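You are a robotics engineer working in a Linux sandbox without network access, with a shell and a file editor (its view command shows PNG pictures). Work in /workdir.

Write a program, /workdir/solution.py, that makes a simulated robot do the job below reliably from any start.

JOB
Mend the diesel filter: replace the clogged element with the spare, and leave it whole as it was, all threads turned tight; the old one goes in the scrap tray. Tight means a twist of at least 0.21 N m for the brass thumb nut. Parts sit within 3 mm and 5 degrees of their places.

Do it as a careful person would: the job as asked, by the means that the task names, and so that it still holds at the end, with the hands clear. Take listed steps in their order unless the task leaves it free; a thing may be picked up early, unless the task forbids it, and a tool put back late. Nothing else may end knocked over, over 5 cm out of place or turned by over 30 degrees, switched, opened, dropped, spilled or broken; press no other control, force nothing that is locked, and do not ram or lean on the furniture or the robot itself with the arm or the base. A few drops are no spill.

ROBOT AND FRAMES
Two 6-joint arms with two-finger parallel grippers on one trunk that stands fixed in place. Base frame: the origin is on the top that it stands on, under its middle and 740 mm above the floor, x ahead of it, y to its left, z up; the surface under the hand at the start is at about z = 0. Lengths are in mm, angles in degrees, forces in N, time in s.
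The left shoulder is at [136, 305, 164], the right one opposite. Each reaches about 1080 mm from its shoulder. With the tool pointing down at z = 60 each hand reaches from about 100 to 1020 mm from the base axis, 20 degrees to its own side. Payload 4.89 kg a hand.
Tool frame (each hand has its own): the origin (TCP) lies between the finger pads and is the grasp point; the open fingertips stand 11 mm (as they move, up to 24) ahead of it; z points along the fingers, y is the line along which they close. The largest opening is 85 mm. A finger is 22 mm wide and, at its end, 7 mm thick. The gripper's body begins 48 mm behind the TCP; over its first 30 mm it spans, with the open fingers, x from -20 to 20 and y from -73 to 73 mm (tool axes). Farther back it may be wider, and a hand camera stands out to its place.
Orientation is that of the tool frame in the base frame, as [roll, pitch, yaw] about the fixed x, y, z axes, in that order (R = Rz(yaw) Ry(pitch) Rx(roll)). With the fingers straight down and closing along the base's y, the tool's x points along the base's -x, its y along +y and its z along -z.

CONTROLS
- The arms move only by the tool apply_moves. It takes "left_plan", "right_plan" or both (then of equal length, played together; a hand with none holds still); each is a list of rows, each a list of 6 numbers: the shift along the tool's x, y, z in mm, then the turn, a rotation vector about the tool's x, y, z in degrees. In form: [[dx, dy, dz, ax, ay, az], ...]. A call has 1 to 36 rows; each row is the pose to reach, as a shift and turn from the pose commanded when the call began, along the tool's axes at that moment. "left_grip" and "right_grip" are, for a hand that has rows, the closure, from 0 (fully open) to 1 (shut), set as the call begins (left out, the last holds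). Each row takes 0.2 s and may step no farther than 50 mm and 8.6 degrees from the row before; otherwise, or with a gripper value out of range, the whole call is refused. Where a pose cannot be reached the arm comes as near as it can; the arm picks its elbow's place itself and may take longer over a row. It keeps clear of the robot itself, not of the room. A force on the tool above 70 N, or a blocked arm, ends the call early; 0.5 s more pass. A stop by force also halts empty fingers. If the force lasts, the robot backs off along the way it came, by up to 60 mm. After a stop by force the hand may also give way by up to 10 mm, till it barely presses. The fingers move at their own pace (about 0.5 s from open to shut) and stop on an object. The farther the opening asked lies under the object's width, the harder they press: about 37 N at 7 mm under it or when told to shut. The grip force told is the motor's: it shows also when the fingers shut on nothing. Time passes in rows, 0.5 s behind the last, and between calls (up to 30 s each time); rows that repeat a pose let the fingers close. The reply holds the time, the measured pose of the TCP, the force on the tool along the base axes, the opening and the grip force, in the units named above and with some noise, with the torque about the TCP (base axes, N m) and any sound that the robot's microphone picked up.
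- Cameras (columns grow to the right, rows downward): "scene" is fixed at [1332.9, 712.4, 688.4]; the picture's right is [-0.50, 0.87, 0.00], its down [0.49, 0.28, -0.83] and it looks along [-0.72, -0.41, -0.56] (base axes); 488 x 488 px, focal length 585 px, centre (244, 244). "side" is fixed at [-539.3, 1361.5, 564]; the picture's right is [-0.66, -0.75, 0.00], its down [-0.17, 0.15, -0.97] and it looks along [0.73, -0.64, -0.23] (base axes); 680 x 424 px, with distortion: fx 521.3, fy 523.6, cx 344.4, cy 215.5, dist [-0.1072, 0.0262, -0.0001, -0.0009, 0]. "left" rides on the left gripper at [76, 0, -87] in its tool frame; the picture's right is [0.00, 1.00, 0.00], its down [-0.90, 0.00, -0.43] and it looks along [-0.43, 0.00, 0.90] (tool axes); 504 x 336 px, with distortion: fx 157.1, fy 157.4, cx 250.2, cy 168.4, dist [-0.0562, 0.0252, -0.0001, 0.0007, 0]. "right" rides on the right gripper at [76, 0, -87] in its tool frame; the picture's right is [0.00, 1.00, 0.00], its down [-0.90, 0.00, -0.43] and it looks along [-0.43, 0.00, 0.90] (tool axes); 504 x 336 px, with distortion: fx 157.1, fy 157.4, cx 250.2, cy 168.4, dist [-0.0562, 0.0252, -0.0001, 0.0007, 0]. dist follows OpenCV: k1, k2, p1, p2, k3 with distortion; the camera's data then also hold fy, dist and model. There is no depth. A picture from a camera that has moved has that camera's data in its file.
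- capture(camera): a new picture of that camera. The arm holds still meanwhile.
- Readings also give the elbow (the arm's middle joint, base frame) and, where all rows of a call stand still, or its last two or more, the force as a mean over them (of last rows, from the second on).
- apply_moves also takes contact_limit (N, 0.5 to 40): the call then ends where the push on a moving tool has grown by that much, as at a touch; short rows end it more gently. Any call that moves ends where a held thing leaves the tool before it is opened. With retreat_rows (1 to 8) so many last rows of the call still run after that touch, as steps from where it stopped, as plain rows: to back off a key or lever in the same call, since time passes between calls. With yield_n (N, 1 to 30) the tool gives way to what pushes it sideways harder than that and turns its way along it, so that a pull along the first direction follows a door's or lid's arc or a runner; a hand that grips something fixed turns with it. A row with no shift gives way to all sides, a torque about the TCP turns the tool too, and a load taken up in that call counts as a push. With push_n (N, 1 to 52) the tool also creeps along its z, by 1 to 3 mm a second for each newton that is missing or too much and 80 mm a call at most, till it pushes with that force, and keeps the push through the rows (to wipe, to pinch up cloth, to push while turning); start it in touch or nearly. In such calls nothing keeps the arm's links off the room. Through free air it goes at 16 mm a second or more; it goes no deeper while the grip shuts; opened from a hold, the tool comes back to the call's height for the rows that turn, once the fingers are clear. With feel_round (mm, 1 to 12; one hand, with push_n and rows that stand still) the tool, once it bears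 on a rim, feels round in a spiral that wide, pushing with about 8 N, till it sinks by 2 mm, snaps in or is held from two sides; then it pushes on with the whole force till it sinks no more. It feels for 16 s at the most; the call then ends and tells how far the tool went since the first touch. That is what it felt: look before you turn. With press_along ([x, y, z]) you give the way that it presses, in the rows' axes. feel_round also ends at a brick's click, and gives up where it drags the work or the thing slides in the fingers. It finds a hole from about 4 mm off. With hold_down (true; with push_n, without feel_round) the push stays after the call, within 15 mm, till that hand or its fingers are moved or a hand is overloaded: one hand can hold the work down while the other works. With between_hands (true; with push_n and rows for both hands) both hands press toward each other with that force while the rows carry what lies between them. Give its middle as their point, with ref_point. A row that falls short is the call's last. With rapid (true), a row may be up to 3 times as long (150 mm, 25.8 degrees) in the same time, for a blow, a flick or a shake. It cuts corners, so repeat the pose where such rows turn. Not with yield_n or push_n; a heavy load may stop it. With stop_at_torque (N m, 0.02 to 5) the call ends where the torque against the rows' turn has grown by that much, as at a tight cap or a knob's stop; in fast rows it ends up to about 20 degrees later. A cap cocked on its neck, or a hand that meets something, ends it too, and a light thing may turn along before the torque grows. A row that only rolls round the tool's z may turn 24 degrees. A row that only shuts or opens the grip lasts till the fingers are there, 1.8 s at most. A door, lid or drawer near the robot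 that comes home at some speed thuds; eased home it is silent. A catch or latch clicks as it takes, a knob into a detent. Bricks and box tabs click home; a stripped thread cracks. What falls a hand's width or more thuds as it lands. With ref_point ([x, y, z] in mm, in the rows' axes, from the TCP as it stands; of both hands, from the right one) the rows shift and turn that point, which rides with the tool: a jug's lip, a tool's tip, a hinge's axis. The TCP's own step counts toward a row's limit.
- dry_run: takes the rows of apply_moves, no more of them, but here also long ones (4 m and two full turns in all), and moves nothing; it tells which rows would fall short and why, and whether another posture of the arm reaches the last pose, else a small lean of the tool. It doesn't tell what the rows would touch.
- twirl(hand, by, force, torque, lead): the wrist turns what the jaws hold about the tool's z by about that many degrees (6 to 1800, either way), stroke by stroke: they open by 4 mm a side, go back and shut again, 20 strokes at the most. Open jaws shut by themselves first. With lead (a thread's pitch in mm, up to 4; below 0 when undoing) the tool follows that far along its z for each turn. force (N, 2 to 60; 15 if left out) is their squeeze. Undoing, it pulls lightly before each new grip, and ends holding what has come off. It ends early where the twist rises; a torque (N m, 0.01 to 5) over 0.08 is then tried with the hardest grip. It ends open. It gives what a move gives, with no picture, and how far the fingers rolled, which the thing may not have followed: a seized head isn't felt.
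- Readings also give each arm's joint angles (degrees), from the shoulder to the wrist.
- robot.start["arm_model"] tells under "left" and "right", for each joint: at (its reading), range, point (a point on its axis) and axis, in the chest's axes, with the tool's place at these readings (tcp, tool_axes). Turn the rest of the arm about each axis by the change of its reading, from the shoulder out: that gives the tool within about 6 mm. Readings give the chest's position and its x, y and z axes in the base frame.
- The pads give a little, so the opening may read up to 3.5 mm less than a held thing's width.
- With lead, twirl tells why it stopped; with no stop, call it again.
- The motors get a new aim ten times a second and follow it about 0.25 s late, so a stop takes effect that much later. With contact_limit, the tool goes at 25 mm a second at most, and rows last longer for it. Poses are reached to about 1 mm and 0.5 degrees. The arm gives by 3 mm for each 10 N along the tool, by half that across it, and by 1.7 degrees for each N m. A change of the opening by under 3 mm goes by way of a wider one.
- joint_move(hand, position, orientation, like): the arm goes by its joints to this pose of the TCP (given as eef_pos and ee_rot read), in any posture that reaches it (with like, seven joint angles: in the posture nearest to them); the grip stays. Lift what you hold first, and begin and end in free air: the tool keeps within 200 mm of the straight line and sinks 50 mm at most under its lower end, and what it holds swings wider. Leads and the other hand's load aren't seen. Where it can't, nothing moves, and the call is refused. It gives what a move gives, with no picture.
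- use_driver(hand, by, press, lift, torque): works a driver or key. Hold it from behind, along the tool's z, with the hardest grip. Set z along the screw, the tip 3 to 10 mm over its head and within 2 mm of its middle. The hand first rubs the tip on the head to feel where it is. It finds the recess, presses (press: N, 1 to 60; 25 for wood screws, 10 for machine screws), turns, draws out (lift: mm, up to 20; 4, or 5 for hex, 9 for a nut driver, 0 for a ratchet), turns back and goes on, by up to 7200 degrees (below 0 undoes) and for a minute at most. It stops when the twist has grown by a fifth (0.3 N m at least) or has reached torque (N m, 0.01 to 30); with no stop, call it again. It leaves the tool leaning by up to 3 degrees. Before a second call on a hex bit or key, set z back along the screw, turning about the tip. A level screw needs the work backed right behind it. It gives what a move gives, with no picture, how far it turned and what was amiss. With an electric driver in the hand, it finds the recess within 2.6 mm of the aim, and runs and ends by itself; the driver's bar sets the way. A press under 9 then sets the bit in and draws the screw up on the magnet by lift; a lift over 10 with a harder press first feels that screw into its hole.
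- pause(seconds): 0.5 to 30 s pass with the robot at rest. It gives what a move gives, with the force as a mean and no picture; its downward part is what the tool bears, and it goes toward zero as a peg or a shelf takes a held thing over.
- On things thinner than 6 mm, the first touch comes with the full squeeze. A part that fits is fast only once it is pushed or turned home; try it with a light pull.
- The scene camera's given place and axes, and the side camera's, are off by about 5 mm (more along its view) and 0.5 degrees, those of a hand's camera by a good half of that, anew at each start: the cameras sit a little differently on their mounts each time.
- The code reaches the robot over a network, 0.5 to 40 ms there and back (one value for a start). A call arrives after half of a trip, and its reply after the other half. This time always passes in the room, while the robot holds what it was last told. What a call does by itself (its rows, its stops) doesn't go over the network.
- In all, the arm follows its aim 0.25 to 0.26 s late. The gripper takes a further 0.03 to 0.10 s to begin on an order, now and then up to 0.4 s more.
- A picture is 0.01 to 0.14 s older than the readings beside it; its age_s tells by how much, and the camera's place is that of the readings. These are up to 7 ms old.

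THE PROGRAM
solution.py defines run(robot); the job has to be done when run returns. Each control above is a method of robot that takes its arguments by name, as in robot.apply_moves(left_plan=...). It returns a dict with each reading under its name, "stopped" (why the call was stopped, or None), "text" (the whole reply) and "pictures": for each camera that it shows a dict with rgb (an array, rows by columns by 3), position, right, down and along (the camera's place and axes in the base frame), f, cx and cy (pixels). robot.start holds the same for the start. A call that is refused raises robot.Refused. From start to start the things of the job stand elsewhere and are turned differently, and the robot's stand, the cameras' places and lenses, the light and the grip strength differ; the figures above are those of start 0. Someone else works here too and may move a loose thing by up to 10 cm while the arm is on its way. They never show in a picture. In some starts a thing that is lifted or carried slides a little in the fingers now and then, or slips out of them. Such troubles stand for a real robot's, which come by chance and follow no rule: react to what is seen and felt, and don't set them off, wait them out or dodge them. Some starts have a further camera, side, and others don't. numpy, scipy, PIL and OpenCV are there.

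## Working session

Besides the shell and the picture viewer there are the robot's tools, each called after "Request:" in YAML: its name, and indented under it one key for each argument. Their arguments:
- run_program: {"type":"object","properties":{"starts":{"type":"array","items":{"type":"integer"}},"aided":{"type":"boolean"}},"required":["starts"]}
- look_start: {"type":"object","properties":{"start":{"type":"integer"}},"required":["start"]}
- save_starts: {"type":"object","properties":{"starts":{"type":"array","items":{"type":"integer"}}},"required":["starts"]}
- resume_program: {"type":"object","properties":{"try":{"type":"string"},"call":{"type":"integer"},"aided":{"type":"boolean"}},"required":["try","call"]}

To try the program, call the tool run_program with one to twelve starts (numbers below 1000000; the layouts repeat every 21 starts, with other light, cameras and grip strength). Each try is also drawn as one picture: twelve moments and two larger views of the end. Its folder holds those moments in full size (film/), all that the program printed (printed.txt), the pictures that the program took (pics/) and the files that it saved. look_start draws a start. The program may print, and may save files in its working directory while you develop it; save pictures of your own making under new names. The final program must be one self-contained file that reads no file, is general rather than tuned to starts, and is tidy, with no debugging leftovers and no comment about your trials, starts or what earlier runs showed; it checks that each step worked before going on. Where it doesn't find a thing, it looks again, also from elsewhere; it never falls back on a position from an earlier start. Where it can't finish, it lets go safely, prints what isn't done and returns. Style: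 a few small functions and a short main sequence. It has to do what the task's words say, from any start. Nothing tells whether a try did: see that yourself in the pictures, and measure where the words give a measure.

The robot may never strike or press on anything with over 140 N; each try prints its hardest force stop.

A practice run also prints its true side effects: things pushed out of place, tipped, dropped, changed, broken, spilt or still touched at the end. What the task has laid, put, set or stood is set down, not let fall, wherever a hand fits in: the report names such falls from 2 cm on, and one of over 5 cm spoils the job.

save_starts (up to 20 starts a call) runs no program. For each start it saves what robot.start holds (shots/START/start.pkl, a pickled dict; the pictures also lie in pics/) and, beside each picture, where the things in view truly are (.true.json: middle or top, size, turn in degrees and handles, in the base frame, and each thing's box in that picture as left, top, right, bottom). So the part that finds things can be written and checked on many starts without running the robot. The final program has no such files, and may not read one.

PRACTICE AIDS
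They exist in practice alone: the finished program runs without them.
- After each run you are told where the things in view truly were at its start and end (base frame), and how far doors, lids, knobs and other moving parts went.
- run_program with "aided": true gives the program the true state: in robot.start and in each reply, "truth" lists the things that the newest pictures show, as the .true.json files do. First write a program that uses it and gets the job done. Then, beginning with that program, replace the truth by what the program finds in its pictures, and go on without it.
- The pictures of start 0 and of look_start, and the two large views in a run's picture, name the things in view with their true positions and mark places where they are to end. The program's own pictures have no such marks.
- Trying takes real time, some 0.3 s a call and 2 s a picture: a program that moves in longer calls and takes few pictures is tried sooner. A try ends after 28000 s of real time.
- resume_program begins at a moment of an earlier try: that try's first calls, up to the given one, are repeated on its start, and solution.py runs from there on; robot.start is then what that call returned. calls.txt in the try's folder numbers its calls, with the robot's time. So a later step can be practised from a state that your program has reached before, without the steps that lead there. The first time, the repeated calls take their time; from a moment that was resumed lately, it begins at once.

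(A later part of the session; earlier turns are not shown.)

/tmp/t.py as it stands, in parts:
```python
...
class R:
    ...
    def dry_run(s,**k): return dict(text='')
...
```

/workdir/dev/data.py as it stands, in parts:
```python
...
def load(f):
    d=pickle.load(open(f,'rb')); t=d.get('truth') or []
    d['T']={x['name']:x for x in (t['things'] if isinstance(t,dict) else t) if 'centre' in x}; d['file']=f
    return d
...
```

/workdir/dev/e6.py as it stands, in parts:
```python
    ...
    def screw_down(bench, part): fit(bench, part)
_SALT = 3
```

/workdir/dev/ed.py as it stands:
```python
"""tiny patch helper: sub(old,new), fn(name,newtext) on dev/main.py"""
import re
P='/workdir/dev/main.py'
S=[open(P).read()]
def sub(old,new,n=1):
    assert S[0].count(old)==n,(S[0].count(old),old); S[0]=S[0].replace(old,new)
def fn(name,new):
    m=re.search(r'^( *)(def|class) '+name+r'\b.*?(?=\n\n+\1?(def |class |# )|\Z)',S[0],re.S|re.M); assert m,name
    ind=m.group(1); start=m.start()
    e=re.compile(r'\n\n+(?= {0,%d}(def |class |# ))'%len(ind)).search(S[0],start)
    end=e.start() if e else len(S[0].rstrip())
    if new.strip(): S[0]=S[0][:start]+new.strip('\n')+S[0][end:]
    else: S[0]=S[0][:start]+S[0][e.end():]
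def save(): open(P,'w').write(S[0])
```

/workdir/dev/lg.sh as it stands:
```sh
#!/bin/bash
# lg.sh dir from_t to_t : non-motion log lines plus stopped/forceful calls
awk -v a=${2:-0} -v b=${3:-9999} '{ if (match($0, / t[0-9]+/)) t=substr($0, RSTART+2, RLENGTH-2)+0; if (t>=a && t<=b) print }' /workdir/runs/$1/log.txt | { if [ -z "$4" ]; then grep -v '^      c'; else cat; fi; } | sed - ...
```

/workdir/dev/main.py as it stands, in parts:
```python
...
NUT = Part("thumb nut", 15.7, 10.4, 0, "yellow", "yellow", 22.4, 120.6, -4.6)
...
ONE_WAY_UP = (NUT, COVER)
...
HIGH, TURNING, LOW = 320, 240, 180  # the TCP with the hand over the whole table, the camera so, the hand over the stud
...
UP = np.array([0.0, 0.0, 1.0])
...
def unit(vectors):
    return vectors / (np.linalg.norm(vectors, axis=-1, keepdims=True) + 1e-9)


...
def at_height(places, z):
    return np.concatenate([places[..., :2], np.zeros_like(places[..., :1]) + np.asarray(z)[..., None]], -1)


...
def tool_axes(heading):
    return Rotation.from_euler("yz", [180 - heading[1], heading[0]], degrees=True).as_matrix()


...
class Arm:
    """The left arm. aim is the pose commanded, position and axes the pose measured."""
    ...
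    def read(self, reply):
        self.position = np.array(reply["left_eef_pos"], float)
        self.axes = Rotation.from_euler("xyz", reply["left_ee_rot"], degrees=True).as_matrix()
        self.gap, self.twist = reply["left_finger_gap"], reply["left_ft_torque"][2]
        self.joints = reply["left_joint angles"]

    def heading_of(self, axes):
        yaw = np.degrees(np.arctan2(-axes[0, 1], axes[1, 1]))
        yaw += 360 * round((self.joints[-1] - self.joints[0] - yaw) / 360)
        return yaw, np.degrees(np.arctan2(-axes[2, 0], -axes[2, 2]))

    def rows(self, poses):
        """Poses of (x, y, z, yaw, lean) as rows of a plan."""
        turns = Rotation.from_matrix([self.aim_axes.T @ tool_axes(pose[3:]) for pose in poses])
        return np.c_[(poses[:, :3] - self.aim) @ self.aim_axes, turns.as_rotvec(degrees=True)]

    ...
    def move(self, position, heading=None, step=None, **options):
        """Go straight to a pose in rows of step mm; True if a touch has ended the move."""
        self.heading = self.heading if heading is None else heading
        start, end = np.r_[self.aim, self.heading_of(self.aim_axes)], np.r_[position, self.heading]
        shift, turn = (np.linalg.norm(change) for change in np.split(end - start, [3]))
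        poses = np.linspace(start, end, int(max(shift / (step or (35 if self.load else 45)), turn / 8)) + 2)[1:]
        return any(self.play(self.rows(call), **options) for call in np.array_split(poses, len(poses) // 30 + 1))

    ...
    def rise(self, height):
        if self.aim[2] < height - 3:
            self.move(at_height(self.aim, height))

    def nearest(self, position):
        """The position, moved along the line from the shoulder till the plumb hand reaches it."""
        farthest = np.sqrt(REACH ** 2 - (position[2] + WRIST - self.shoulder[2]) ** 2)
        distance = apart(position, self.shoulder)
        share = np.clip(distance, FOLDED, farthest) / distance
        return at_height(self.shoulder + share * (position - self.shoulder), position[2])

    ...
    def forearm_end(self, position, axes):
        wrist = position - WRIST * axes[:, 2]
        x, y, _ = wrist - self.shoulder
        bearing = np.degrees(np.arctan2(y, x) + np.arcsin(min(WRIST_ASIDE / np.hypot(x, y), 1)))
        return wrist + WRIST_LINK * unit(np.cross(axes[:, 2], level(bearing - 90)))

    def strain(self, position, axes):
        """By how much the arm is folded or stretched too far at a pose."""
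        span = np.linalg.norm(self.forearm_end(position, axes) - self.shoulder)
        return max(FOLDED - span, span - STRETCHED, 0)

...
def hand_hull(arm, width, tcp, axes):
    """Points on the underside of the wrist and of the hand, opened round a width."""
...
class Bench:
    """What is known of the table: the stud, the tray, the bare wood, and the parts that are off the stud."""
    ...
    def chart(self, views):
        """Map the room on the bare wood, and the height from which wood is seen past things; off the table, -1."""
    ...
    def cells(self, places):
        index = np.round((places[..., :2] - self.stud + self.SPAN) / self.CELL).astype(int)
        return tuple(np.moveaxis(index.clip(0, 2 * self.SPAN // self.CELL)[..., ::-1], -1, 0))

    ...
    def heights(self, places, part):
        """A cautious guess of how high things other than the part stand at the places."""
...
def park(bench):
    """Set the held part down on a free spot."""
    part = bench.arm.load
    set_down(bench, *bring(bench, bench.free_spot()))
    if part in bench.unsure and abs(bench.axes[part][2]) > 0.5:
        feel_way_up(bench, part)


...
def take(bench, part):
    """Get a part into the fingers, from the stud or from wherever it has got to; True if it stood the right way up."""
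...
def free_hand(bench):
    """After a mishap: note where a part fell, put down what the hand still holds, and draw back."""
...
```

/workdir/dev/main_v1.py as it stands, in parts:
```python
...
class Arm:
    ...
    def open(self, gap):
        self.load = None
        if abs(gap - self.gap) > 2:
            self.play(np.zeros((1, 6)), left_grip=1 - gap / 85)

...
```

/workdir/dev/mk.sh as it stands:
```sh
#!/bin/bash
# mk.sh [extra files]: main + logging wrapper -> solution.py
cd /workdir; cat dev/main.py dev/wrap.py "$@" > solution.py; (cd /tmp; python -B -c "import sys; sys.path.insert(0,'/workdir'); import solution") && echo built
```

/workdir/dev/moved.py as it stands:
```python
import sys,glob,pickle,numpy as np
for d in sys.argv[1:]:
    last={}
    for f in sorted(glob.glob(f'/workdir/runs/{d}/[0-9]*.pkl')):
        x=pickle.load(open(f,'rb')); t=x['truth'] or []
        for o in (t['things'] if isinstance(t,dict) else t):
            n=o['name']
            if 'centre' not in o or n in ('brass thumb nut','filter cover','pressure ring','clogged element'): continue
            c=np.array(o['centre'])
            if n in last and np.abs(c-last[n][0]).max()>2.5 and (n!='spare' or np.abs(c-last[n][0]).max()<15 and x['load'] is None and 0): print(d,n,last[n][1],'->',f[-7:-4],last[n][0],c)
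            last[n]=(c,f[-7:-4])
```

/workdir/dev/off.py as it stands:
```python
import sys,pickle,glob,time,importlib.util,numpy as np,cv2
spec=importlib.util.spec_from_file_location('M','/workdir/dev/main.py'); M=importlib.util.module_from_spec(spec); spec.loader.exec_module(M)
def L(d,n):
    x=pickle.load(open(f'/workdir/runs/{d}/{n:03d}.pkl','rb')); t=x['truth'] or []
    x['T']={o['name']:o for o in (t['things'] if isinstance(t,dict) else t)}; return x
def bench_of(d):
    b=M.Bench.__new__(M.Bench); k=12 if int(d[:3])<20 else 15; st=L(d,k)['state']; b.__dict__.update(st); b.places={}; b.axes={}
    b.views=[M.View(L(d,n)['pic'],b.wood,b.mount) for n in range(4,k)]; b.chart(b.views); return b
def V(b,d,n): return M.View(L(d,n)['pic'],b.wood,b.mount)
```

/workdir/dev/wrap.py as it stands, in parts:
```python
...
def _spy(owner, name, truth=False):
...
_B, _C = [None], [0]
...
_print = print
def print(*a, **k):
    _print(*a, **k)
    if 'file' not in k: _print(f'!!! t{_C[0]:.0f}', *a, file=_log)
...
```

```bash
cd /workdir; for d in 024_start84 024_start110 024_start106 024_start119; do echo == $d; grep -E '!!!|feel_top|spot (cover|thumb)' runs/$d/log.txt | awk '/KNOCK /{f=1} f' | sed -e 's/ rel \[.*//' -e 's/\.0\b//g' | cut -c1-130; done; python dev/moved.py 024_start84 024_start110 024_start106 024_start119
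```

```text
== 024_start84
!!! t312 KNOCK cover plate to [830 397 0] 10
 36 t316 spot cover -> ([837.8 436.6 40] [-0 -0 1]) TRUE [838, 437, 41] tilt 0
 37 t327 free_spot cover -> [837.6 436.1]
 38 t346 spot cover -> ([840.8 436.9 29] [-0 1 -0]) TRUE [841, 438, 30] tilt 90
!!! t366 KNOCKED
 45 t380 spot cover -> ([831.1 387 29] [1 0.2 0]) TRUE [832, 388, 29] tilt 90
 46 t391 free_spot cover -> [837.6 436.1]
 47 t406 spot cover -> ([838.6 434.3 29] [-0.2 1 -0]) TRUE [838, 434, 30] tilt 90
 48 t421 free_spot cover -> [837.6 436.1]
 50 t440 spot cover -> ([837.9 436.9 40] [0 -0 1]) TRUE [838, 437, 41] tilt 0
 50 t446 feel_top  -> 80.70
 51 t450 spot cover -> ([837.5 436.7 40] [-0 -0 1]) TRUE [838, 437, 41] tilt 0
 54 t483 feel_top  -> 115.80
!!! t483 KNOCK thumb nut outside to [607.7 383.6 0] 82
 55 t488 spot thumb -> ([526.4 315.9 9.8] [0 0 1]) TRUE [526, 316, 8] tilt 0
 56 t503 free_spot thumb -> [525.6 316.1]
 57 t518 spot thumb -> ([526.7 317.1 15.7] [-0.5 0.9 -0]) TRUE [527, 316, 16] tilt 90
!!! t541 KNOCKED
 82 t610 spot thumb -> ([606.2 385.9 15.7] [0.1 1 0]) TRUE [607, 384, 15] tilt 90
 83 t627 free_spot thumb -> [525.6 400.1]
 90 t654 spot thumb -> ([526 402.1 15.7] [0.5 0.9 -0]) TRUE [525, 400, 15] tilt 90
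 91 t673 free_spot thumb -> [525.6 412.1]
 93 t688 spot thumb -> ([526.1 412.1 9.8] [-0 0 1]) TRUE [525, 412, 8] tilt 0
 93 t697 feel_top  -> 14.80
 94 t700 spot thumb -> ([526 411.8 9.8] [0 0 1]) TRUE [525, 411, 8] tilt 0
 97 t728 feel_top  -> 138.30
== 024_start110
!!! t267 KNOCK pressure ring traywall to [592.4 413.5 0] 84
!!! t298 KNOCK failed: the fingers have met something on the way down
!!! t300 KNOCKED
 44 t360 feel_top  -> 110.60
 45 t364 spot cover -> ([826.1 434.1 40] [0 -0 1]) TRUE [826, 434, 41] tilt 0
 48 t403 feel_top  -> 115.90
!!! t403 KNOCK thumb nut far to [1005 440 0] 80
 49 t407 spot thumb -> ([466.4 316.1 9.8] [-0 0 1]) TRUE [466, 317, 8] tilt 0
 50 t421 free_spot thumb -> [465.7 315.7]
 51 t436 spot thumb -> ([489.5 320.5 15.7] [-0.3 1 -0]) TRUE [490, 319, 16] tilt 90
!!! t461 KNOCKED
 76 t527 spot thumb -> ([1026.1 437.1 15.7] [0.2 1 -0]) TRUE [1026, 436, 16] tilt 90
 77 t544 free_spot thumb -> [897.7 435.7]
 78 t554 spot thumb -> ([875.1 431.2 15.7] [-0.3 1 -0]) TRUE [875, 430, 16] tilt 90
 79 t570 free_spot thumb -> [873.7 435.7]
 82 t587 spot thumb -> ([874.7 436.2 9.8] [-0 0 1]) TRUE [874, 436, 8] tilt 0
 82 t596 feel_top  -> 14.80
 83 t599 spot thumb -> ([874.2 436.4 9.8] [-0 -0 1]) TRUE [874, 436, 8] tilt 0
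 86 t627 feel_top  -> 138.50
== 024_start106
!!! t306 KNOCK cover edge to [470 470 0] 15
 35 t309 spot cover -> ([873.9 437.9 40] [-0 -0 1]) TRUE [874, 436, 41] tilt 0
 36 t322 free_spot cover -> [874.2 436.6]
 37 t340 spot cover -> ([870.7 438.2 29] [0 1 -0]) TRUE [870, 438, 30] tilt 90
!!! t362 KNOCKED
 44 t377 spot cover -> ([464 485.7 29] [1 0.3 -0]) TRUE [464, 485, 29] tilt 90
 45 t392 free_spot cover -> [442.2 292.6]
 47 t410 spot cover -> ([442.6 291.5 40] [-0 -0 1]) TRUE [442, 291, 41] tilt 0
 47 t416 feel_top  -> 80.90
 48 t419 spot cover -> ([442.5 291.5 40] [-0 -0 1]) TRUE [442, 291, 41] tilt 0
 51 t452 feel_top  -> 115.60
!!! t452 KNOCK thumb nut edge to [470 470 0] 15
 52 t457 spot thumb -> ([480.4 416.4 9.8] [-0 0 1]) TRUE [480, 416, 8] tilt 0
 53 t472 free_spot thumb -> [478.2 412.6]
 54 t486 spot thumb -> ([487.9 414.6 15.7] [-0.4 0.9 -0]) TRUE [488, 414, 16] tilt 90
!!! t508 KNOCKED
 76 t566 spot thumb -> ([472.7 472.4 15.7] [1 0.2 -0]) TRUE [471, 471, 16] tilt 90
 77 t584 free_spot thumb -> [478.2 412.6]
 80 t600 spot thumb -> ([474.7 420.2 9.8] [-0 -0 1]) TRUE [474, 419, 8] tilt 0
 80 t608 feel_top  -> 14.70
 81 t611 spot thumb -> ([474.1 420.2 9.8] [0 0 1]) TRUE [473, 419, 8] tilt 0
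 84 t643 feel_top  -> 138.30
== 024_start119
!!! t304 KNOCK cover leaflet to [470 249 0] 8
 35 t308 spot cover -> ([802.8 435.9 40] [0 0 1]) TRUE [803, 436, 41] tilt 0
 36 t320 free_spot cover -> [501.8 424.3]
 37 t337 spot cover -> ([500.5 427.6 29] [1 0 0]) TRUE [501, 427, 30] tilt 90
!!! t357 KNOCKED
 44 t373 spot cover -> ([467.6 264.9 29] [1 0.1 0]) TRUE [468, 265, 29] tilt 90
 45 t385 free_spot cover -> [405.8 268.3]
 46 t395 spot cover -> ([404.2 269.8 29] [1 -0 0]) TRUE [405, 270, 29] tilt 90
 47 t409 free_spot cover -> [405.8 268.3]
 49 t430 spot cover -> ([405.9 268.8 40] [0 -0 1]) TRUE [406, 269, 41] tilt 0
 49 t438 feel_top  -> 81.00
 50 t441 spot cover -> ([406 268.5 40] [0 -0 1]) TRUE [406, 269, 41] tilt 0
 53 t474 feel_top  -> 115.90
!!! t474 KNOCK thumb nut leaflet to [470 235.7 0] 8
 54 t478 spot thumb -> ([502.4 308.8 9.8] [-0 0 1]) TRUE [502, 309, 8] tilt 0
 55 t493 free_spot thumb -> [501.8 304.3]
 56 t507 spot thumb -> ([505.4 307.1 15.7] [-0.5 0.9 -0]) TRUE [506, 305, 16] tilt 90
!!! t529 KNOCKED
 78 t588 spot thumb -> ([471.6 236.4 15.7] [1 0.1 -0]) TRUE [470, 236, 15] tilt 90
 79 t602 free_spot thumb -> [465.8 280.3]
 80 t618 spot thumb -> ([468 281.8 15.7] [0.9 0.5 -0]) TRUE [466, 281, 16] tilt 90
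 81 t633 free_spot thumb -> [477.8 292.3]
 83 t648 spot thumb -> ([478.1 292 9.8] [-0 0 1]) TRUE [477, 292, 8] tilt 0
 83 t657 feel_top  -> 15.00
 84 t660 spot thumb -> ([478 292.1 9.8] [-0 0 1]) TRUE [477, 292, 8] tilt 0
 87 t690 feel_top  -> 138.30
```

```bash
cd /workdir; cat > dev/e8.py <<'EOF'

# experiment: stand the cover and the nut upside down, to practise the recovery
_fit, _done = fit, set()
def fit(bench, part):
    if part in ONE_WAY_UP and part not in _done:
        _done.add(part); _print(f"!!! t{_C[0]:.0f} KNOCK invert {part.name}", file=_log)
        try:
            bench.axes[part] = -UP
            for _ in range(2):
                take(bench, part); park(bench)
        except Mishap as m:
            print('KNOCK failed:', m); free_hand(bench)
        if part is NUT or bench.tray[0] > 650: bench.axes.pop(part, None)
        _print(f"!!! t{_C[0]:.0f} KNOCKED", file=_log)
    _fit(bench, part)
def screw_down(bench, part): fit(bench, part)
_spy(None, 'feel_top')
EOF
dev/mk.sh dev/e8.py
```

```text
built
```

Request:
run_program:
  starts: [105,108,111]
  aided: true

```text
start 105: the program ran to its end; ended at 734 s after 605 calls; force stops 0; side effects: none; picture: runs/025_start105/film.png
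truly, at the start (base frame, mm): spare middle [940.0, 355.0, 32.0], turned 54.0 degrees; filter cover middle [830.0, 320.0, 76.0], turned -180.0 degrees; brass thumb nut middle [830.0, 320.0, 124.0], turned -180.0 degrees; scrap tray top [694.0, 372.0, 4.0], turned -7.0 degrees; model boat leaflet middle [469.0, -20.0, 133.0], turned -90.0 degrees; fuse box leaflet middle [820.0, -81.0, 133.0], turned 0.0 degrees; diesel filter leaflet middle [831.0, 143.0, 133.0], turned 180.0 degrees; cabin roof middle [322.0, -20.0, 21.0], turned -90.0 degrees; roof rest middle [322.0, -20.0, 6.0], turned -90.0 degrees; large orange fuse middle [624.0, -265.0, 23.0], turned -90.0 degrees; scrap tray middle [694.0, 372.0, 15.0], turned 173.0 degrees; blue cabin middle [290.0, 390.0, 17.0], turned -90.0 degrees; large blue fuse middle [624.0, -305.0, 23.0], turned -90.0 degrees
truly, at the end (base frame, mm): spare middle [831.0, 320.0, 67.0], turned 54.0 degrees; filter cover middle [830.0, 319.0, 76.0], turned 129.0 degrees; brass thumb nut middle [830.0, 320.0, 131.0], turned 75.0 degrees; clogged element middle [696.0, 369.0, 36.0], turned 180.0 degrees; scrap tray top [694.0, 372.0, 4.0], turned -7.0 degrees; model boat leaflet middle [469.0, -20.0, 133.0], turned -90.0 degrees; diesel filter leaflet middle [831.0, 143.0, 133.0], turned 180.0 degrees; scrap tray middle [694.0, 372.0, 15.0], turned 173.0 degrees; fuse box leaflet middle [820.0, -81.0, 133.0], turned 0.0 degrees; cabin roof middle [322.0, -20.0, 21.0], turned -90.0 degrees; roof rest middle [322.0, -20.0, 6.0], turned -90.0 degrees; large orange fuse middle [624.0, -265.0, 23.0], turned -90.0 degrees; large blue fuse middle [624.0, -305.0, 23.0], turned -90.0 degrees
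truly, parts that move: nutcracker lever turns from 0 (shut) to 76 (open) degrees: -0 at the start, -0 to -0 on the way, -0 at the end

start 108: the program ran to its end; ended at 890 s after 722 calls; force stops 0; side effects: none; picture: runs/025_start108/film.png
truly, at the start (base frame, mm): spare middle [947.0, 318.0, 32.0], turned 99.0 degrees; filter cover middle [830.0, 320.0, 76.0], turned -180.0 degrees; brass thumb nut middle [830.0, 320.0, 124.0], turned -180.0 degrees; scrap tray top [626.0, 345.0, 4.0], turned -5.0 degrees; model boat leaflet middle [469.0, -20.0, 133.0], turned -90.0 degrees; cabin roof middle [322.0, -20.0, 21.0], turned -90.0 degrees; scrap tray middle [626.0, 345.0, 15.0], turned 175.0 degrees
truly, at the end (base frame, mm): spare middle [830.0, 321.0, 67.0], turned 129.0 degrees; filter cover middle [829.0, 320.0, 76.0], turned -133.0 degrees; brass thumb nut middle [830.0, 320.0, 131.0], turned -1.0 degrees; clogged element middle [623.0, 344.0, 36.0], turned -180.0 degrees; scrap tray top [626.0, 345.0, 4.0], turned -5.0 degrees; diesel filter leaflet middle [844.0, 132.0, 133.0], turned -180.0 degrees; model boat leaflet middle [463.0, -26.0, 133.0], turned -89.0 degrees; scrap tray middle [626.0, 345.0, 15.0], turned 175.0 degrees; cabin roof middle [322.0, -20.0, 21.0], turned -90.0 degrees
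truly, parts that move: nutcracker lever turns from 0 (shut) to 76 (open) degrees: -0 at the start, -0 to -0 on the way, -0 at the end
fit cover: it has met something short of the stud
screw_down thumb nut: it slipped out of the fingers
screw_down thumb nut: it has not come to rest where it should

start 111: the program ran to its end; ended at 1034 s after 834 calls; force stops 0; side effects: none; picture: runs/025_start111/film.png
truly, at the start (base frame, mm): spare middle [883.0, 428.0, 32.0], turned -113.0 degrees; filter cover middle [830.0, 320.0, 76.0], turned -180.0 degrees; brass thumb nut middle [830.0, 320.0, 124.0], turned -180.0 degrees; scrap tray top [653.0, 380.0, 4.0], turned -12.0 degrees; model boat leaflet middle [469.0, -20.0, 133.0], turned -90.0 degrees; cabin roof middle [322.0, -20.0, 21.0], turned -90.0 degrees; blue cabin middle [290.0, 390.0, 17.0], turned -90.0 degrees; model hull middle [205.0, -20.0, 26.0], turned -90.0 degrees; scrap tray middle [653.0, 380.0, 15.0], turned 168.0 degrees; red cabin middle [290.0, 280.0, 21.0], turned -90.0 degrees
truly, at the end (base frame, mm): spare middle [830.0, 321.0, 67.0], turned -112.0 degrees; filter cover middle [830.0, 320.0, 76.0], turned 133.0 degrees; brass thumb nut middle [830.0, 320.0, 131.0], turned 30.0 degrees; clogged element middle [649.0, 385.0, 36.0], turned 180.0 degrees; scrap tray top [653.0, 380.0, 4.0], turned -12.0 degrees; diesel filter leaflet middle [841.0, 140.0, 133.0], turned 178.0 degrees; model boat leaflet middle [469.0, -20.0, 133.0], turned -90.0 degrees; scrap tray middle [653.0, 380.0, 15.0], turned 168.0 degrees; cabin roof middle [322.0, -20.0, 21.0], turned -90.0 degrees; model hull middle [205.0, -20.0, 26.0], turned -90.0 degrees
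truly, parts that move: nutcracker lever turns from 0 (shut) to 76 (open) degrees: -0 at the start, -0 to -0 on the way, -0 at the end
```

```bash
cd /workdir; for d in 025_start105 025_start108 025_start111; do echo == $d; grep -E '!!!|feel_top|spot (cover|thumb)|best_head' runs/$d/log.txt | awk '/KNOCK /{f=1} f' | sed -e 's/ rel \[.*//' -e 's/\.0\b//g' | grep -v free_spot | cut -c1-110; done | awk '/==/{n++} n==2 || !/best_head/'; cat dev/moved.py
```

```text
== 025_start105
!!! t310 KNOCK invert cover
 38 t314 spot cover -> ([838.1 436.3 40] [-0 0 -1]) TRUE [838, 436, 41] tilt 0
 41 t344 spot cover -> ([518.1 415 29] [-0.5 0.9 -0]) TRUE [518, 415, 30] tilt 90
!!! t369 KNOCKED
 50 t385 spot cover -> ([519 411.9 40] [-0 0 1]) TRUE [520, 412, 41] tilt 180
 53 t410 spot cover -> ([525.8 413 40] [0 -0 1]) TRUE [524, 412, 41] tilt 180
 53 t417 feel_top  -> None
 54 t420 spot cover -> ([526.9 412.9 40] [-0 0 -1]) TRUE [524, 412, 41] tilt 180
 57 t448 spot cover -> ([511.7 410.9 29] [-0.7 0.7 -0]) TRUE [512, 410, 30] tilt 90
 60 t477 spot cover -> ([513.2 413.9 40] [0 0 1]) TRUE [513, 413, 41] tilt 0
 63 t509 feel_top  -> 115.80
!!! t509 KNOCK invert thumb nut
 64 t514 spot thumb -> ([527 302.3 5.2] [0 -0 -1]) TRUE [525, 303, 8] tilt 0
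 74 t558 spot thumb -> ([527.6 296.4 15.7] [1 0.3 -0]) TRUE [530, 297, 16] tilt 90
!!! t588 KNOCKED
 83 t604 spot thumb -> ([520.7 310.7 9.8] [-0 -0 1]) TRUE [521, 311, 8] tilt 180
 86 t628 spot thumb -> ([515.8 315.6 9.8] [0 0 1])
 86 t638 feel_top  -> 11.00
 87 t641 spot thumb -> ([517.6 315.6 5.2] [0 -0 -1]) TRUE [517, 316, 8] tilt 180
 90 t671 spot thumb -> ([525.7 304 15.7] [1 0.3 -0]) TRUE [524, 304, 15] tilt 90
 93 t700 spot thumb -> ([526 302.5 9.8] [-0 0 1]) TRUE [525, 303, 8] tilt 0
 96 t731 feel_top  -> 138.20
== 025_start108
!!! t303 KNOCK invert cover
 35 t307 spot cover -> ([861.6 435.1 40] [0 0 -1]) TRUE [862, 436, 41] tilt 0
 35 t307 best_heading cover -> (0 50)
 36 t318 best_heading cover -> (90 -40.10)
 38 t337 spot cover -> ([858.9 433.7 29] [-0 1 -0]) TRUE [858, 435, 30] tilt 90
 38 t337 best_heading cover -> (-89.64 -15)
 39 t351 best_heading cover -> (90 -14.90)
!!! t364 KNOCKED
 41 t369 spot cover -> ([859.8 433.7 29] [0 1 0]) TRUE [859, 434, 30] tilt 90
 41 t369 best_heading cover -> (89.70 -45)
 42 t386 best_heading cover -> (0 45.20)
 44 t400 spot cover -> ([862.8 435.5 40] [0 -0 1])
 44 t400 best_heading cover -> (0 0)
 45 t413 best_heading cover -> (0 0.10)
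!!! t418 fit cover: it has met something short of the stud
 46 t419 best_heading cover -> (-30 0.10)
 48 t433 spot cover -> ([860.4 435.2 40] [0 -0 1]) TRUE [860, 437, 41] tilt 180
 48 t440 feel_top  -> None
 49 t445 spot cover -> ([860.8 434.8 40] [-0 0 -1]) TRUE [860, 436, 41] tilt 180
 49 t445 best_heading cover -> (0 50)
 50 t456 best_heading cover -> (90 -40.00)
 52 t476 spot cover -> ([859.9 434.9 29] [-0 1 0]) TRUE [859, 435, 30] tilt 90
 52 t476 best_heading cover -> (-89.45 -15)
 53 t490 best_heading cover -> (90 -14.80)
 55 t509 spot cover -> ([869.8 435.3 29] [0 1 -0]) TRUE [869, 436, 30] tilt 90
 55 t509 best_heading cover -> (89.97 -45)
 56 t524 best_heading cover -> (0 45.00)
 58 t539 spot cover -> ([874.1 434.3 40] [0 -0 1]) TRUE [874, 435, 41] tilt 0
 58 t539 best_heading cover -> (-30 0)
 59 t552 best_heading cover -> (-30 0.10)
 61 t578 feel_top  -> 115.80
!!! t578 KNOCK invert thumb nut
 62 t583 spot thumb -> ([443.6 314.8 5.2] [0 -0 -1]) TRUE [441, 315, 8] tilt 0
 62 t583 best_heading thumb -> (0 -50)
 63 t598 best_heading thumb -> (-90 40.00)
 65 t614 spot thumb -> ([446.3 320.4 15.7] [-0 1 0]) TRUE [446, 319, 16] tilt 90
 65 t614 best_heading thumb -> (-88.42 -15)
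 66 t629 best_heading thumb -> (0 -14.99)
!!! t638 KNOCKED
 73 t655 spot thumb -> ([440.1 306.2 15.7] [1 -0 -0]) TRUE [442, 307, 16] tilt 90
 73 t655 best_heading thumb -> (-1.43 -45)
 74 t673 best_heading thumb -> (-75 45.30)
!!! t676 screw_down thumb nut: it slipped out of the fingers
 80 t696 spot thumb -> ([431.8 313.8 9.8] [-0 0 1]) TRUE [431, 315, 8] tilt 180
 80 t696 best_heading thumb -> (0 0)
 81 t711 best_heading thumb -> (0 0.00)
 82 t712 best_heading thumb -> (0 0.00)
 84 t720 spot thumb -> ([429.8 314.5 9.8] [0 0 1]) TRUE [430, 315, 8] tilt 180
 84 t730 feel_top  -> 10.50
 85 t733 spot thumb -> ([431.5 314.6 5.2] [0 -0 -1]) TRUE [430, 315, 8] tilt 180
 85 t733 best_heading thumb -> (0 -50)
 86 t749 best_heading thumb -> (-105 40.10)
 87 t754 best_heading thumb -> (-105 40.10)
 89 t766 spot thumb -> ([442.9 318.1 15.7] [0.3 1 0]) TRUE [443, 321, 16] tilt 90
 89 t766 best_heading thumb -> (74.78 15)
 90 t781 best_heading thumb -> (-75 15.10)
 92 t796 spot thumb -> ([442.8 316.1 15.7] [-0.3 1 -0]) TRUE [443, 315, 16] tilt 90
 92 t796 best_heading thumb -> (105.11 -45)
 93 t813 best_heading thumb -> (135 45.00)
!!! t820 screw_down thumb nut: it has not come to rest where it should
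 94 t820 best_heading thumb -> (30 45.00)
 95 t825 best_heading thumb -> (-105 45.00)
 96 t829 best_heading thumb -> (-105 44.99)
 98 t845 spot thumb -> ([442.2 277.2 9.8] [-0 0 1]) TRUE [442, 279, 8] tilt 0
 98 t855 feel_top  -> 14.60
 99 t859 spot thumb -> ([442.1 278.3 9.8] [-0 0 1]) TRUE [442, 279, 8] tilt 0
 99 t859 best_heading thumb -> (0 0)
100 t871 best_heading thumb -> (0 0.20)
102 t887 feel_top  -> 138.30
== 025_start111
!!! t318 KNOCK invert cover
 41 t321 spot cover -> ([789.6 424.9 40] [0 0 -1]) TRUE [790, 424, 41] tilt 0
 44 t353 spot cover -> ([490.5 432.8 29] [-0.5 0.9 0]) TRUE [490, 432, 30] tilt 90
!!! t377 KNOCKED
 68 t436 spot cover -> ([466.1 427.2 40] [-0 0 1]) TRUE [466, 426, 41] tilt 180
 93 t518 spot cover -> ([478 425.1 40] [-0 0 1]) TRUE [478, 424, 41] tilt 180
 93 t530 feel_top  -> None
 94 t533 spot cover -> ([480.1 424.4 40] [-0 -0 -1]) TRUE [478, 424, 41] tilt 180
 98 t563 spot cover -> ([466.5 415.5 29] [-0.5 0.9 0]) TRUE [466, 414, 30] tilt 90
101 t592 spot cover -> ([478.3 426.2 40] [-0 0 1]) TRUE [478, 426, 41] tilt 0
104 t626 feel_top  -> 115.70
!!! t626 KNOCK invert thumb nut
105 t630 spot thumb -> ([480.3 308.2 5.2] [0 -0 -1]) TRUE [478, 308, 8] tilt 0
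132 t728 spot thumb -> ([488.9 309.9 15.7] [-0.1 1 0]) TRUE [489, 308, 15] tilt 90
!!! t752 KNOCKED
155 t811 spot thumb -> ([478.8 304.3 15.7] [1 0 -0]) TRUE [481, 305, 15] tilt 90
159 t846 spot thumb -> ([475 313.5 9.8] [0 0 1])
159 t855 feel_top  -> 10.70
160 t858 spot thumb -> ([475.8 313.3 5.2] [-0 -0 -1]) TRUE [475, 313, 8] tilt 180
185 t946 spot thumb -> ([475.2 309.5 15.7] [-0 1 0]) TRUE [475, 311, 16] tilt 90
188 t975 spot thumb -> ([475.5 304.6 15.7] [-0.3 1 -0]) TRUE [475, 302, 16] tilt 90
192 t1004 spot thumb -> ([468.1 317.1 9.8] [-0 0 1]) TRUE [467, 316, 8] tilt 0
195 t1030 feel_top  -> 138.50
import sys,glob,pickle,numpy as np
for d in sys.argv[1:]:
    last={}
    for f in sorted(glob.glob(f'/workdir/runs/{d}/[0-9]*.pkl')):
        x=pickle.load(open(f,'rb')); t=x['truth'] or []
        for o in (t['things'] if isinstance(t,dict) else t):
            n=o['name']
            if 'centre' not in o or n in ('brass thumb nut','filter cover','pressure ring','clogged element'): continue
            c=np.array(o['centre'])
            if n in last and np.abs(c-last[n][0]).max()>2.5 and (n!='spare' or np.abs(c-last[n][0]).max()<15 and x['load'] is None and 0): print(d,n,last[n][1],'->',f[-7:-4],last[n][0],c)
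            last[n]=(c,f[-7:-4])
```

```bash
cd /workdir; python dev/moved.py 025_start105 025_start108 025_start111; dev/lg.sh 025_start108 795 835 all | cut -c1-190; cat dev/bumps.py
```

```text
025_start108 model boat leaflet 094 -> 095 [469. -20. 133.] [463. -26. 133.]
c593 t796 n10 [-3.8 -1.5 0 -0 0 -75]  at [442 315.7 180.6] F[0.2 -0.2 1.2] Tz -0.01 gap 85.1/0.1  
92 t796 search thumb -> (0.49 [442.8 316.1 15.7] [-0.3 1 -0]) TRUE [443, 315, 16] tilt 90
92 t796 spot thumb -> ([442.8 316.1 15.7] [-0.3 1 -0]) TRUE [443, 315, 16] tilt 90
92 t796 best_heading thumb -> (105.11 -45)
c595 t798.4 n1 [0 0 0 0 0 0] {g0.37} at [442.1 315.5 179.8] F[-0.3 0.3 0] Tz 0.01 gap 53.2/0.1  
c596 t799.3 n2 [-0 -0 -60 -0 -0 0]  at [441.2 314.9 238.8] F[0.3 -0.2 0.4] Tz -0.02 gap 53.2/0.1  
c597 t802.6 n14 [2.3 11.9 -0 -0 -0 -105.1]  at [439.1 327.3 239.4] F[-0.5 -1 0.4] Tz -0.01 gap 53.2/0.1  
c598 t804.4 n6 [0 0 0 -0 45 0]  at [439 327.2 240.1] F[-0.7 0.5 -0.6] Tz 0 gap 53.2/0  
c599 t805.5 n3 [-89.1 -0 89.1 0 -0 0]  at [437.7 325.1 112.6] F[0.1 1.1 0.1] Tz 0.01 gap 53.2/0  
c600 t808.2 n11 [-35.8 -0 35.8 -0 0 -0] {cl: 3} at [439.3 327.3 63.8] F[0.2 -0.9 0.4] Tz -0.01 gap 53.2/0  
c602 t810.4 n8 [-24.7 -0 24.7 -0 0 -0] {cl: 4} at [437.8 328.6 27.9] F[-0.9 0 -0.8] Tz 0.01 gap 53.2/0  
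c603 t811.1 n1 [0.8 -1.1 0.3 0 0 -0]  at [439.6 327.7 28.6] F[0.8 -0.9 0.3] Tz 0 gap 53.2/0.2  
c604 t812.1 n1 [0 0 0 0 0 0] {g0.78} at [439.5 327.7 28.9] F[0.1 0.1 0.1] Tz 0.01 gap 31.3/38.4  
c605 t813 n2 [10.6 0 -10.6 0 0 -0]  at [440.1 326.7 44.8] F[-0.6 -0.1 -1.4] Tz 0.02 gap 31.3/38.8  
93 t813 free_spot thumb -> [442 327.7]
93 t813 best_heading thumb -> (135 45.00)
c606 t814.3 n3 [70.1 0 -70.1 0 0 -0]  at [441 326.8 142] F[-0.5 0.3 -0.5] Tz -0.02 gap 31.3/39.2  
c607 t817.2 n12 [7.7 -7.6 7.7 0 -87.8 -33.1]  at [450.2 319 143.8] F[0 0.1 0] Tz 0.03 gap 31.3/38.6  
94 t817 find_slide thumb -> (0.34 [-2.7 0.4 1.1 -0]) TRUE [441, 329, 131] tilt 1
c609 t818 n1 [22.2 0 22.2 -0 0 0]  at [451 317.4 114.1] F[0.4 0.8 -0.9] Tz 0.02 gap 31.3/38.9  
c610 t820.1 n17 [58 0 58 -0 0 -0] {cl: 3} at [456.5 318.2 85.2] F[-1 0.4 -1.3] Tz -0.08 gap 31.3/38.5 STOP 9 (left hand): the arm was blocked (hand on something outsid 
!!! t820 screw_down thumb nut: it has not come to rest where it should
94 t820 free_spot thumb -> [442 279.7]
94 t820 best_heading thumb -> (30 45.00)
c611 t822 n6 [-143.7 -3.6 -148.3 -0.7 -0.9 0.7]  at [453.4 320.1 294.7] F[-0.5 0.3 -0.8] Tz -0.01 gap 31.3/38.5  
c612 t825.3 n14 [9.6 49.9 -9.6 74.2 -0 74.2]  at [430.9 273.2 292.1] F[-0.4 -0.7 -0.6] Tz -0.01 gap 31.3/39.1  
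95 t825 find_slide thumb -> (0.39 [1.9 0.1 -4.7 0]) TRUE [442, 280, 279] tilt 0
95 t825 best_heading thumb -> (-105 45.00)
c614 t829.3 n17 [-13.2 5.8 13.2 95.5 -0 95.5]  at [444.4 288.6 292.4] F[0.6 -0.6 -0.8] Tz 0.01 gap 31.3/39.1  
96 t829 find_slide thumb -> (0.37 [-3.2 0.1 4.5 -0]) TRUE [441, 276, 279] tilt 1
96 t829 best_heading thumb -> (-105 44.99)
c616 t830.1 n1 [3.9 0 -3.9 0 0 -0]  at [445.9 293.3 291.9] F[-0.2 -0.7 -1.5] Tz -0.01 gap 31.3/38.9  
97 t830 find_slide thumb -> (0.31 [-0.6 0.1 0.7 -0]) TRUE [442, 280, 279] tilt 1
c618 t831.9 n6 [128.2 0 128.2 0 0 0]  at [447.6 291.5 110.2] F[0 -0.5 -1.2] Tz 0.03 gap 31.3/38.7  
c619 t835.9 n17 [58 0 58 0 0 0] {cl: 3} at [444.6 293.1 29.1] F[0.1 -0.5 -0.9] Tz -0.05 gap 31.3/39.2  
"""calls that ended with a sizeable sideways force or a stop, away from the stud"""
import sys,re,glob,numpy as np
for f in sorted(glob.glob(f'/workdir/runs/{sys.argv[1]}*/log.txt')):
    for l in open(f):
        m=re.match(r' +c(\d+) t(\S+) n\d+ \[.*?\] (.*?) at \[(.*?)\] F\[(.*?)\] Tz \S+ gap (\S+) ?(.*)',l)
        if not m: continue
        p=np.array(m[4].split(),float); F=np.array(m[5].split(),float)
        if np.hypot(p[0]-830,p[1]-320)>12 and (np.linalg.norm(F[:2])>5 or abs(F[2])>12): print(f.split('/')[-2],'c'+m[1],'t'+m[2],m[3][:30],p.round().astype(int),F.round().astype(int),m[6],m[7][:15])
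```

```bash
cd /workdir; grep 'c610 ' runs/025_start108/log.txt | cut -c100-300; cat > /tmp/h.py <<'EOF'
import sys; sys.path.insert(0,'/workdir/dev')
from off import *
d='025_start108'
room,sky=pickle.load(open(f'/workdir/runs/{d}/chart.pkl','rb')); st=L(d,94)['state']
b=M.Bench.__new__(M.Bench); b.__dict__.update(st); b.skyline=sky; b.room=room; b.places={}
a=M.Arm.__new__(M.Arm); a.shoulder=np.array([60,420,164.]); b.arm=a
for h,tcp in (((135,45),[451,317,85]),((135,45),[451,317,28]),((30,45),[431,273,28]),((-105,45),[445,293,28])):
    tcp=np.array(tcp,float); R=M.tool_axes(h); print(h,'wrist',(tcp-242*R[:,2]).round(),'fe',a.forearm_end(tcp,R).round(),'strain',a.strain(tcp,R))
    H=M.hand_hull(a,31,tcp,R); dd=b.heights(H,M.NUT)-H[:,2]; k=np.argsort(-dd)[:3]; print(H[k].round(),dd[k].round())
xs=np.arange(340,640,20); print('    ',xs)
for y in range(280,100,-20): print(y, sky[b.cells(np.c_[xs,0*xs+y].astype(float))])
print(L(d,94)['T']['model boat leaflet'])
EOF
python /tmp/h.py; python - <<'EOF'
import pickle,glob
s=pickle.load(open(glob.glob('/workdir/shots/0/start.pkl')[0],'rb'))
import numpy as np
for k,v in s['arm_model']['left'].items(): print(k,np.round(v,1).tolist())
EOF
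```

```text
.0 0.4 -1.3] Tz -0.08 gap 31.3/38.5 stopped in row 9 (left hand): the arm was blocked (hand on something outsid 
(135, 45) wrist [572. 196. 256.] fe [496. 209. 319.] strain 0
[[547. 136. 230.]
 [496. 169. 262.]
 [467. 180. 262.]] [50. 18. 18.]
(135, 45) wrist [572. 196. 199.] fe [496. 209. 262.] strain 0
[[547. 136. 173.]
 [496. 169. 205.]
 [467. 180. 205.]] [107.  75.  75.]
(30, 45) wrist [283. 187. 199.] fe [204. 219. 147.] strain 12.286080187991843
[[204. 154. 121.]
 [229. 159. 121.]
 [179. 159. 121.]] [159. 159. 159.]
(-105, 45) wrist [489. 458. 199.] fe [411. 425. 252.] strain 0
[[476. 277.   5.]
 [410. 294.   5.]
 [462. 280.   5.]] [-5. -5. -5.]
     [340 360 380 400 420 440 460 480 500 520 540 560 580 600 620]
280 [0 0 0 0 0 0 0 0 0 0 0 0 0 0 0]
260 [0 0 0 0 0 0 0 0 0 0 0 0 0 0 0]
240 [0 0 0 0 0 0 0 0 0 0 0 0 0 0 0]
220 [0 0 0 0 0 0 0 0 0 0 0 0 0 0 0]
200 [0 0 0 0 0 0 0 0 0 0 0 0 0 0 0]
180 [  0   0  40  60  80 280 120 280 280 120  80  60   0   0   0]
160 [ 20 280 280 280 280 280 280 280 280 140 160 160   0   0  20]
140 [280 280 280 280 280 280 280 280 280 280 280 280   0   0 160]
120 [280 280 280 280 280 280 280 280 280 280 280 280   0   0 280]
{'name': 'model boat leaflet', 'centre': [469.0, -20.0, 133.0], 'size': [420.0, 193.0, 265.0], 'yaw': -90.0, 'tilt': 0, 'foot_top_z': [0.0, 265.0]}
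at [-33.5, -12.4, 0.0, 91.8, 79.4, 90.0, -33.5]
range [[-170.0, 170.0], [-95.0, 112.0], [0.0, 0.0], [2.0, 164.0], [-66.0, 273.0], [-170.0, 170.0], [-175.0, 175.0]]
point [[60.0, 420.0, 0.0], [136.1, 304.9, 0.0], [136.1, 304.9, 0.0], [-12.3, 363.8, 415.1], [309.1, 576.4, 487.3], [379.1, 470.5, 487.3], [462.5, 525.6, 387.3]]
axis [[0.0, 0.0, -1.0], [-0.6, 0.8, 0.0], [0.0, 0.0, 0.0], [-0.6, 0.8, 0.0], [0.6, -0.8, 0.0], [0.8, 0.6, -0.0], [0.0, 0.0, 1.0]]Traceback (most recent call last):
  File "<stdin>", line 4, in <module>
    return _wrapfunc(a, 'round', decimals=decimals, out=out)
    return _wrapit(obj, method, *args, **kwds)
    result = getattr(arr, method)(*args, **kwds)
numpy._core._exceptions._UFuncOutputCastingError: Cannot cast ufunc 'multiply' output from dtype('float64') to dtype('bool') with casting rule 'same_kind'
```

```bash
cd /workdir; grep -n "" runs/025_start108/calls.txt | awk '$0 ~ /81[0-9]\.[0-9]/' | cut -c1-200 | head -40; head -5 runs/025_start108/calls.txt | cut -c1-200
```

```text
642:642 810.4 s apply_moves
643:643 811.1 s apply_moves
644:644 812.1 s apply_moves
645:645 813.0 s apply_moves
646:646 813.0 s dry_run
647:647 813.0 s dry_run
648:648 813.1 s dry_run
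649:649 813.1 s dry_run
650:650 813.1 s dry_run
651:651 813.1 s dry_run
652:652 814.3 s apply_moves
653:653 817.2 s apply_moves
654:654 817.2 s capture
655:655 818.0 s apply_moves
1 0.1 s capture
2 0.1 s capture
3 5.0 s apply_moves
4 5.7 s apply_moves
5 5.7 s capture
```

```bash
cd /workdir; cat > dev/e9.py <<'EOF'

def run(robot):
    arm = Arm.__new__(Arm); arm.robot, arm.load, arm.shoulder = robot, None, np.array([60, 420, 164.])
    arm.read(robot.start); arm.aim, arm.aim_axes = arm.position, arm.axes; arm.heading = arm.heading_of(arm.axes)
    print(arm.heading, arm.joints)
    for heading in ((-105, 45), (-120, 45)):
        position = np.array([445, 330, 28.]); high = at_height(position, TURNING)
        for n in (2, 4, 12):
            plumb = [[*arm.nearest(high), yaw, 0] for yaw in np.linspace(arm.heading[0], heading[0], n + 1)[1:]]
            poses = np.array(plumb + [[*high, *heading], [*position, *heading]])
            print(heading, n, robot.dry_run(left_plan=arm.rows(poses).tolist())["text"][:420])
EOF
cat dev/main.py dev/e9.py > solution.py
```

```text
(no output)
```

Request:
resume_program:
  try: "025_start108"
  call: 645
  aided: true

```text
start 108: the program ran to its end; ended at 813 s after 6 calls; force stops 0; side effects: diesel nut is still touched; picture: runs/026_start108/film.png
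truly, at the start (base frame, mm): spare middle [947.0, 318.0, 32.0], turned 99.0 degrees; filter cover middle [830.0, 320.0, 76.0], turned -180.0 degrees; brass thumb nut middle [830.0, 320.0, 124.0], turned -180.0 degrees; scrap tray top [626.0, 345.0, 4.0], turned -5.0 degrees; model boat leaflet middle [469.0, -20.0, 133.0], turned -90.0 degrees; cabin roof middle [322.0, -20.0, 21.0], turned -90.0 degrees; scrap tray middle [626.0, 345.0, 15.0], turned 175.0 degrees
truly, at the end (base frame, mm): spare middle [830.0, 321.0, 67.0], turned 129.0 degrees; filter cover middle [829.0, 320.0, 76.0], turned -133.0 degrees; brass thumb nut middle [444.0, 314.0, 32.0], turned -165.0 degrees; clogged element middle [623.0, 344.0, 36.0], turned -180.0 degrees; scrap tray top [626.0, 345.0, 4.0], turned -5.0 degrees; red cabin middle [290.0, 280.0, 21.0], turned -90.0 degrees; blue cabin middle [290.0, 390.0, 17.0], turned -90.0 degrees; scrap tray middle [626.0, 345.0, 15.0], turned 175.0 degrees; model boat leaflet middle [469.0, -20.0, 133.0], turned -90.0 degrees; cabin roof middle [322.0, -20.0, 21.0], turned -90.0 degrees; model hull middle [205.0, -20.0, 26.0], turned -90.0 degrees; diesel filter leaflet middle [844.0, 132.0, 133.0], turned -180.0 degrees
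truly, parts that move: nutcracker lever turns from 0 (shut) to 76 (open) degrees: -0 at the start, -0 to -0 on the way, -0 at the end
(np.float64(104.82928928598182), np.float64(-45.000043633253455)) [-35.0, 3.6, 0.0, 146.5, 131.0, 48.4, 62.6]
(-105, 45) 2 left hand would fall short: row 2, 3, 4 (row 2: joint 6 at its end (1 is at the shoulder); short by 2.0 mm and 69.0 degrees; another posture of the arm reaches the last pose)
(-105, 45) 4 left hand would fall short: row 4, 5, 6 (row 4: joint 6 at its end (1 is at the shoulder); short by 1.0 mm and 68.0 degrees; another posture of the arm reaches the last pose)
(-105, 45) 12 left hand would fall short: row 11, 12, 13, 14 (row 11: joint 6 at its end (1 is at the shoulder); short by 1.0 mm and 83.0 degrees; another posture of the arm reaches the last pose)
(-120, 45) 2 left hand would fall short: row 2, 3, 4 (row 2: joint 6 at its end (1 is at the shoulder); short by 1.0 mm and 54.0 degrees; another posture of the arm reaches the last pose)
(-120, 45) 4 left hand would fall short: row 4, 5, 6 (row 4: joint 6 at its end (1 is at the shoulder); short by 2.0 mm and 54.0 degrees; another posture of the arm reaches the last pose)
(-120, 45) 12 left hand would fall short: row 10, 11, 12, 13, 14 (row 10: joint 6 at its end (1 is at the shoulder); short by 2.0 mm and 88.0 degrees; another posture of the arm reaches the last pose)
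```

```bash
cd /workdir; cat > /tmp/p7.py <<'EOF'
import sys; sys.path.insert(0,'/workdir/dev')
from ed import *
fn('rows','''
    def rows(self, poses):
        """Poses of (x, y, z, yaw, lean) as rows of a plan."""
        turns = Rotation.from_matrix([self.aim_axes.T @ tool_axes(pose[3:]) for pose in poses]).as_rotvec(degrees=True)
        long_way = np.abs(poses[:, 3:4] - self.heading_of(self.aim_axes)[0]) > 180
        return np.c_[(poses[:, :3] - self.aim) @ self.aim_axes, turns - 360 * unit(turns) * long_way]
''')
save()
EOF
python /tmp/p7.py; awk 'length>120' dev/main.py; cat >> dev/e9.py <<'EOF'
    arm.load = NUT; arm.width = 31; arm.rise(140); arm.move(arm.aim, (-105, 45)); print(arm.position, arm.heading_of(arm.axes), arm.joints)
    arm.move(arm.aim, (105, -45)); print(arm.position, arm.heading_of(arm.axes), arm.joints)
EOF
sed -i 's/for n in (2, 4, 12)/for n in (2,)/' dev/e9.py; cat dev/main.py dev/e9.py > solution.py
```

```text
(no output)
```

Request:
resume_program:
  try: "025_start108"
  call: 645
  aided: true

```text
start 108: the program ran to its end; ended at 827 s after 5 calls; force stops 0; side effects: diesel nut is still touched; picture: runs/027_start108/film.png
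truly, at the start (base frame, mm): spare middle [947.0, 318.0, 32.0], turned 99.0 degrees; filter cover middle [830.0, 320.0, 76.0], turned -180.0 degrees; brass thumb nut middle [830.0, 320.0, 124.0], turned -180.0 degrees; scrap tray top [626.0, 345.0, 4.0], turned -5.0 degrees; model boat leaflet middle [469.0, -20.0, 133.0], turned -90.0 degrees; cabin roof middle [322.0, -20.0, 21.0], turned -90.0 degrees; scrap tray middle [626.0, 345.0, 15.0], turned 175.0 degrees
truly, at the end (base frame, mm): filter cover middle [829.0, 320.0, 76.0], turned -133.0 degrees; brass thumb nut middle [444.0, 314.0, 126.0], turned -165.0 degrees; clogged element middle [623.0, 344.0, 36.0], turned -180.0 degrees; scrap tray top [626.0, 345.0, 4.0], turned -5.0 degrees; red cabin middle [290.0, 280.0, 21.0], turned -90.0 degrees; blue cabin middle [290.0, 390.0, 17.0], turned -90.0 degrees; scrap tray middle [626.0, 345.0, 15.0], turned 175.0 degrees; model boat leaflet middle [469.0, -20.0, 133.0], turned -90.0 degrees; cabin roof middle [322.0, -20.0, 21.0], turned -90.0 degrees; roof rest middle [322.0, -20.0, 6.0], turned -90.0 degrees; model hull middle [205.0, -20.0, 26.0], turned -90.0 degrees; diesel filter leaflet middle [844.0, 132.0, 133.0], turned -180.0 degrees
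(np.float64(104.82928928598182), np.float64(-45.000043633253455)) [-35.0, 3.6, 0.0, 146.5, 131.0, 48.4, 62.6]
(-105, 45) 2 every row is in reach
(-120, 45) 2 every row is in reach
[440.  326.8 138.1] (np.float64(-105.00000000000001), np.float64(45.0)) [-27.8, 0.6, 0.0, 124.2, 90.5, 58.7, -142.6]
[440.4 327.2 139.5] (np.float64(104.97095710942678), np.float64(-45.20004363218992)) [-35.2, -12.3, 0.0, 139.4, 108.0, 48.3, 62.4]
```

```bash
cd /workdir; sed -i 's/_SALT = 3/_SALT = 5/' dev/e6.py; dev/mk.sh dev/e6.py; cat dev/drops.py
```

```text
built
"""one line per loss of a part: where it was let go, where it came to lie, mishaps that followed"""
import sys,re,glob
for f in sorted(glob.glob(f'/workdir/runs/{sys.argv[1]}_*/log.txt')):
    L=[l for l in open(f) if not l.startswith('      c')]; out=[]; want=None
    for l in L:
        if l.startswith('!!!'):
            m=re.match(r'!!! (t\d+) DROP (\w+).* at \[(\d+)\S* (\d+)\S* (\d+)',l)
            if m: out.append(f"\n  {m[1]} {m[2]} @{m[3]},{m[4]},{m[5]}"); want='drop'; continue
            if 'slipped' in l:
                if want!='drop': out.append(f"\n  {l.split()[1]} REAL {l.split()[3]}")
                want='seen'
            elif 'KNOCK' in l: out.append(('\n  ' if 'KNOCK ' in l and 'failed' not in l else ' | ')+l[4:].rstrip()[:60]); want='seen' if 'KNOCKED' in l else None
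            else: out.append(' | '+l.split(' ',2)[1]+l.split(':',1)[1].rstrip()[:34])
        elif want=='seen' and 'TRUE' in l:
            m=re.search(r'TRUE (\[.*?\]) tilt (\S+)',l); out.append(f" -> {m[1].replace('.0','').replace(' ','')} {m[2].replace('.0','')}°"); want=None
        elif 'Error' in l or 'Traceback' in l: out.append(' '+l)
    print(f.split('/')[-2],''.join(out))
```

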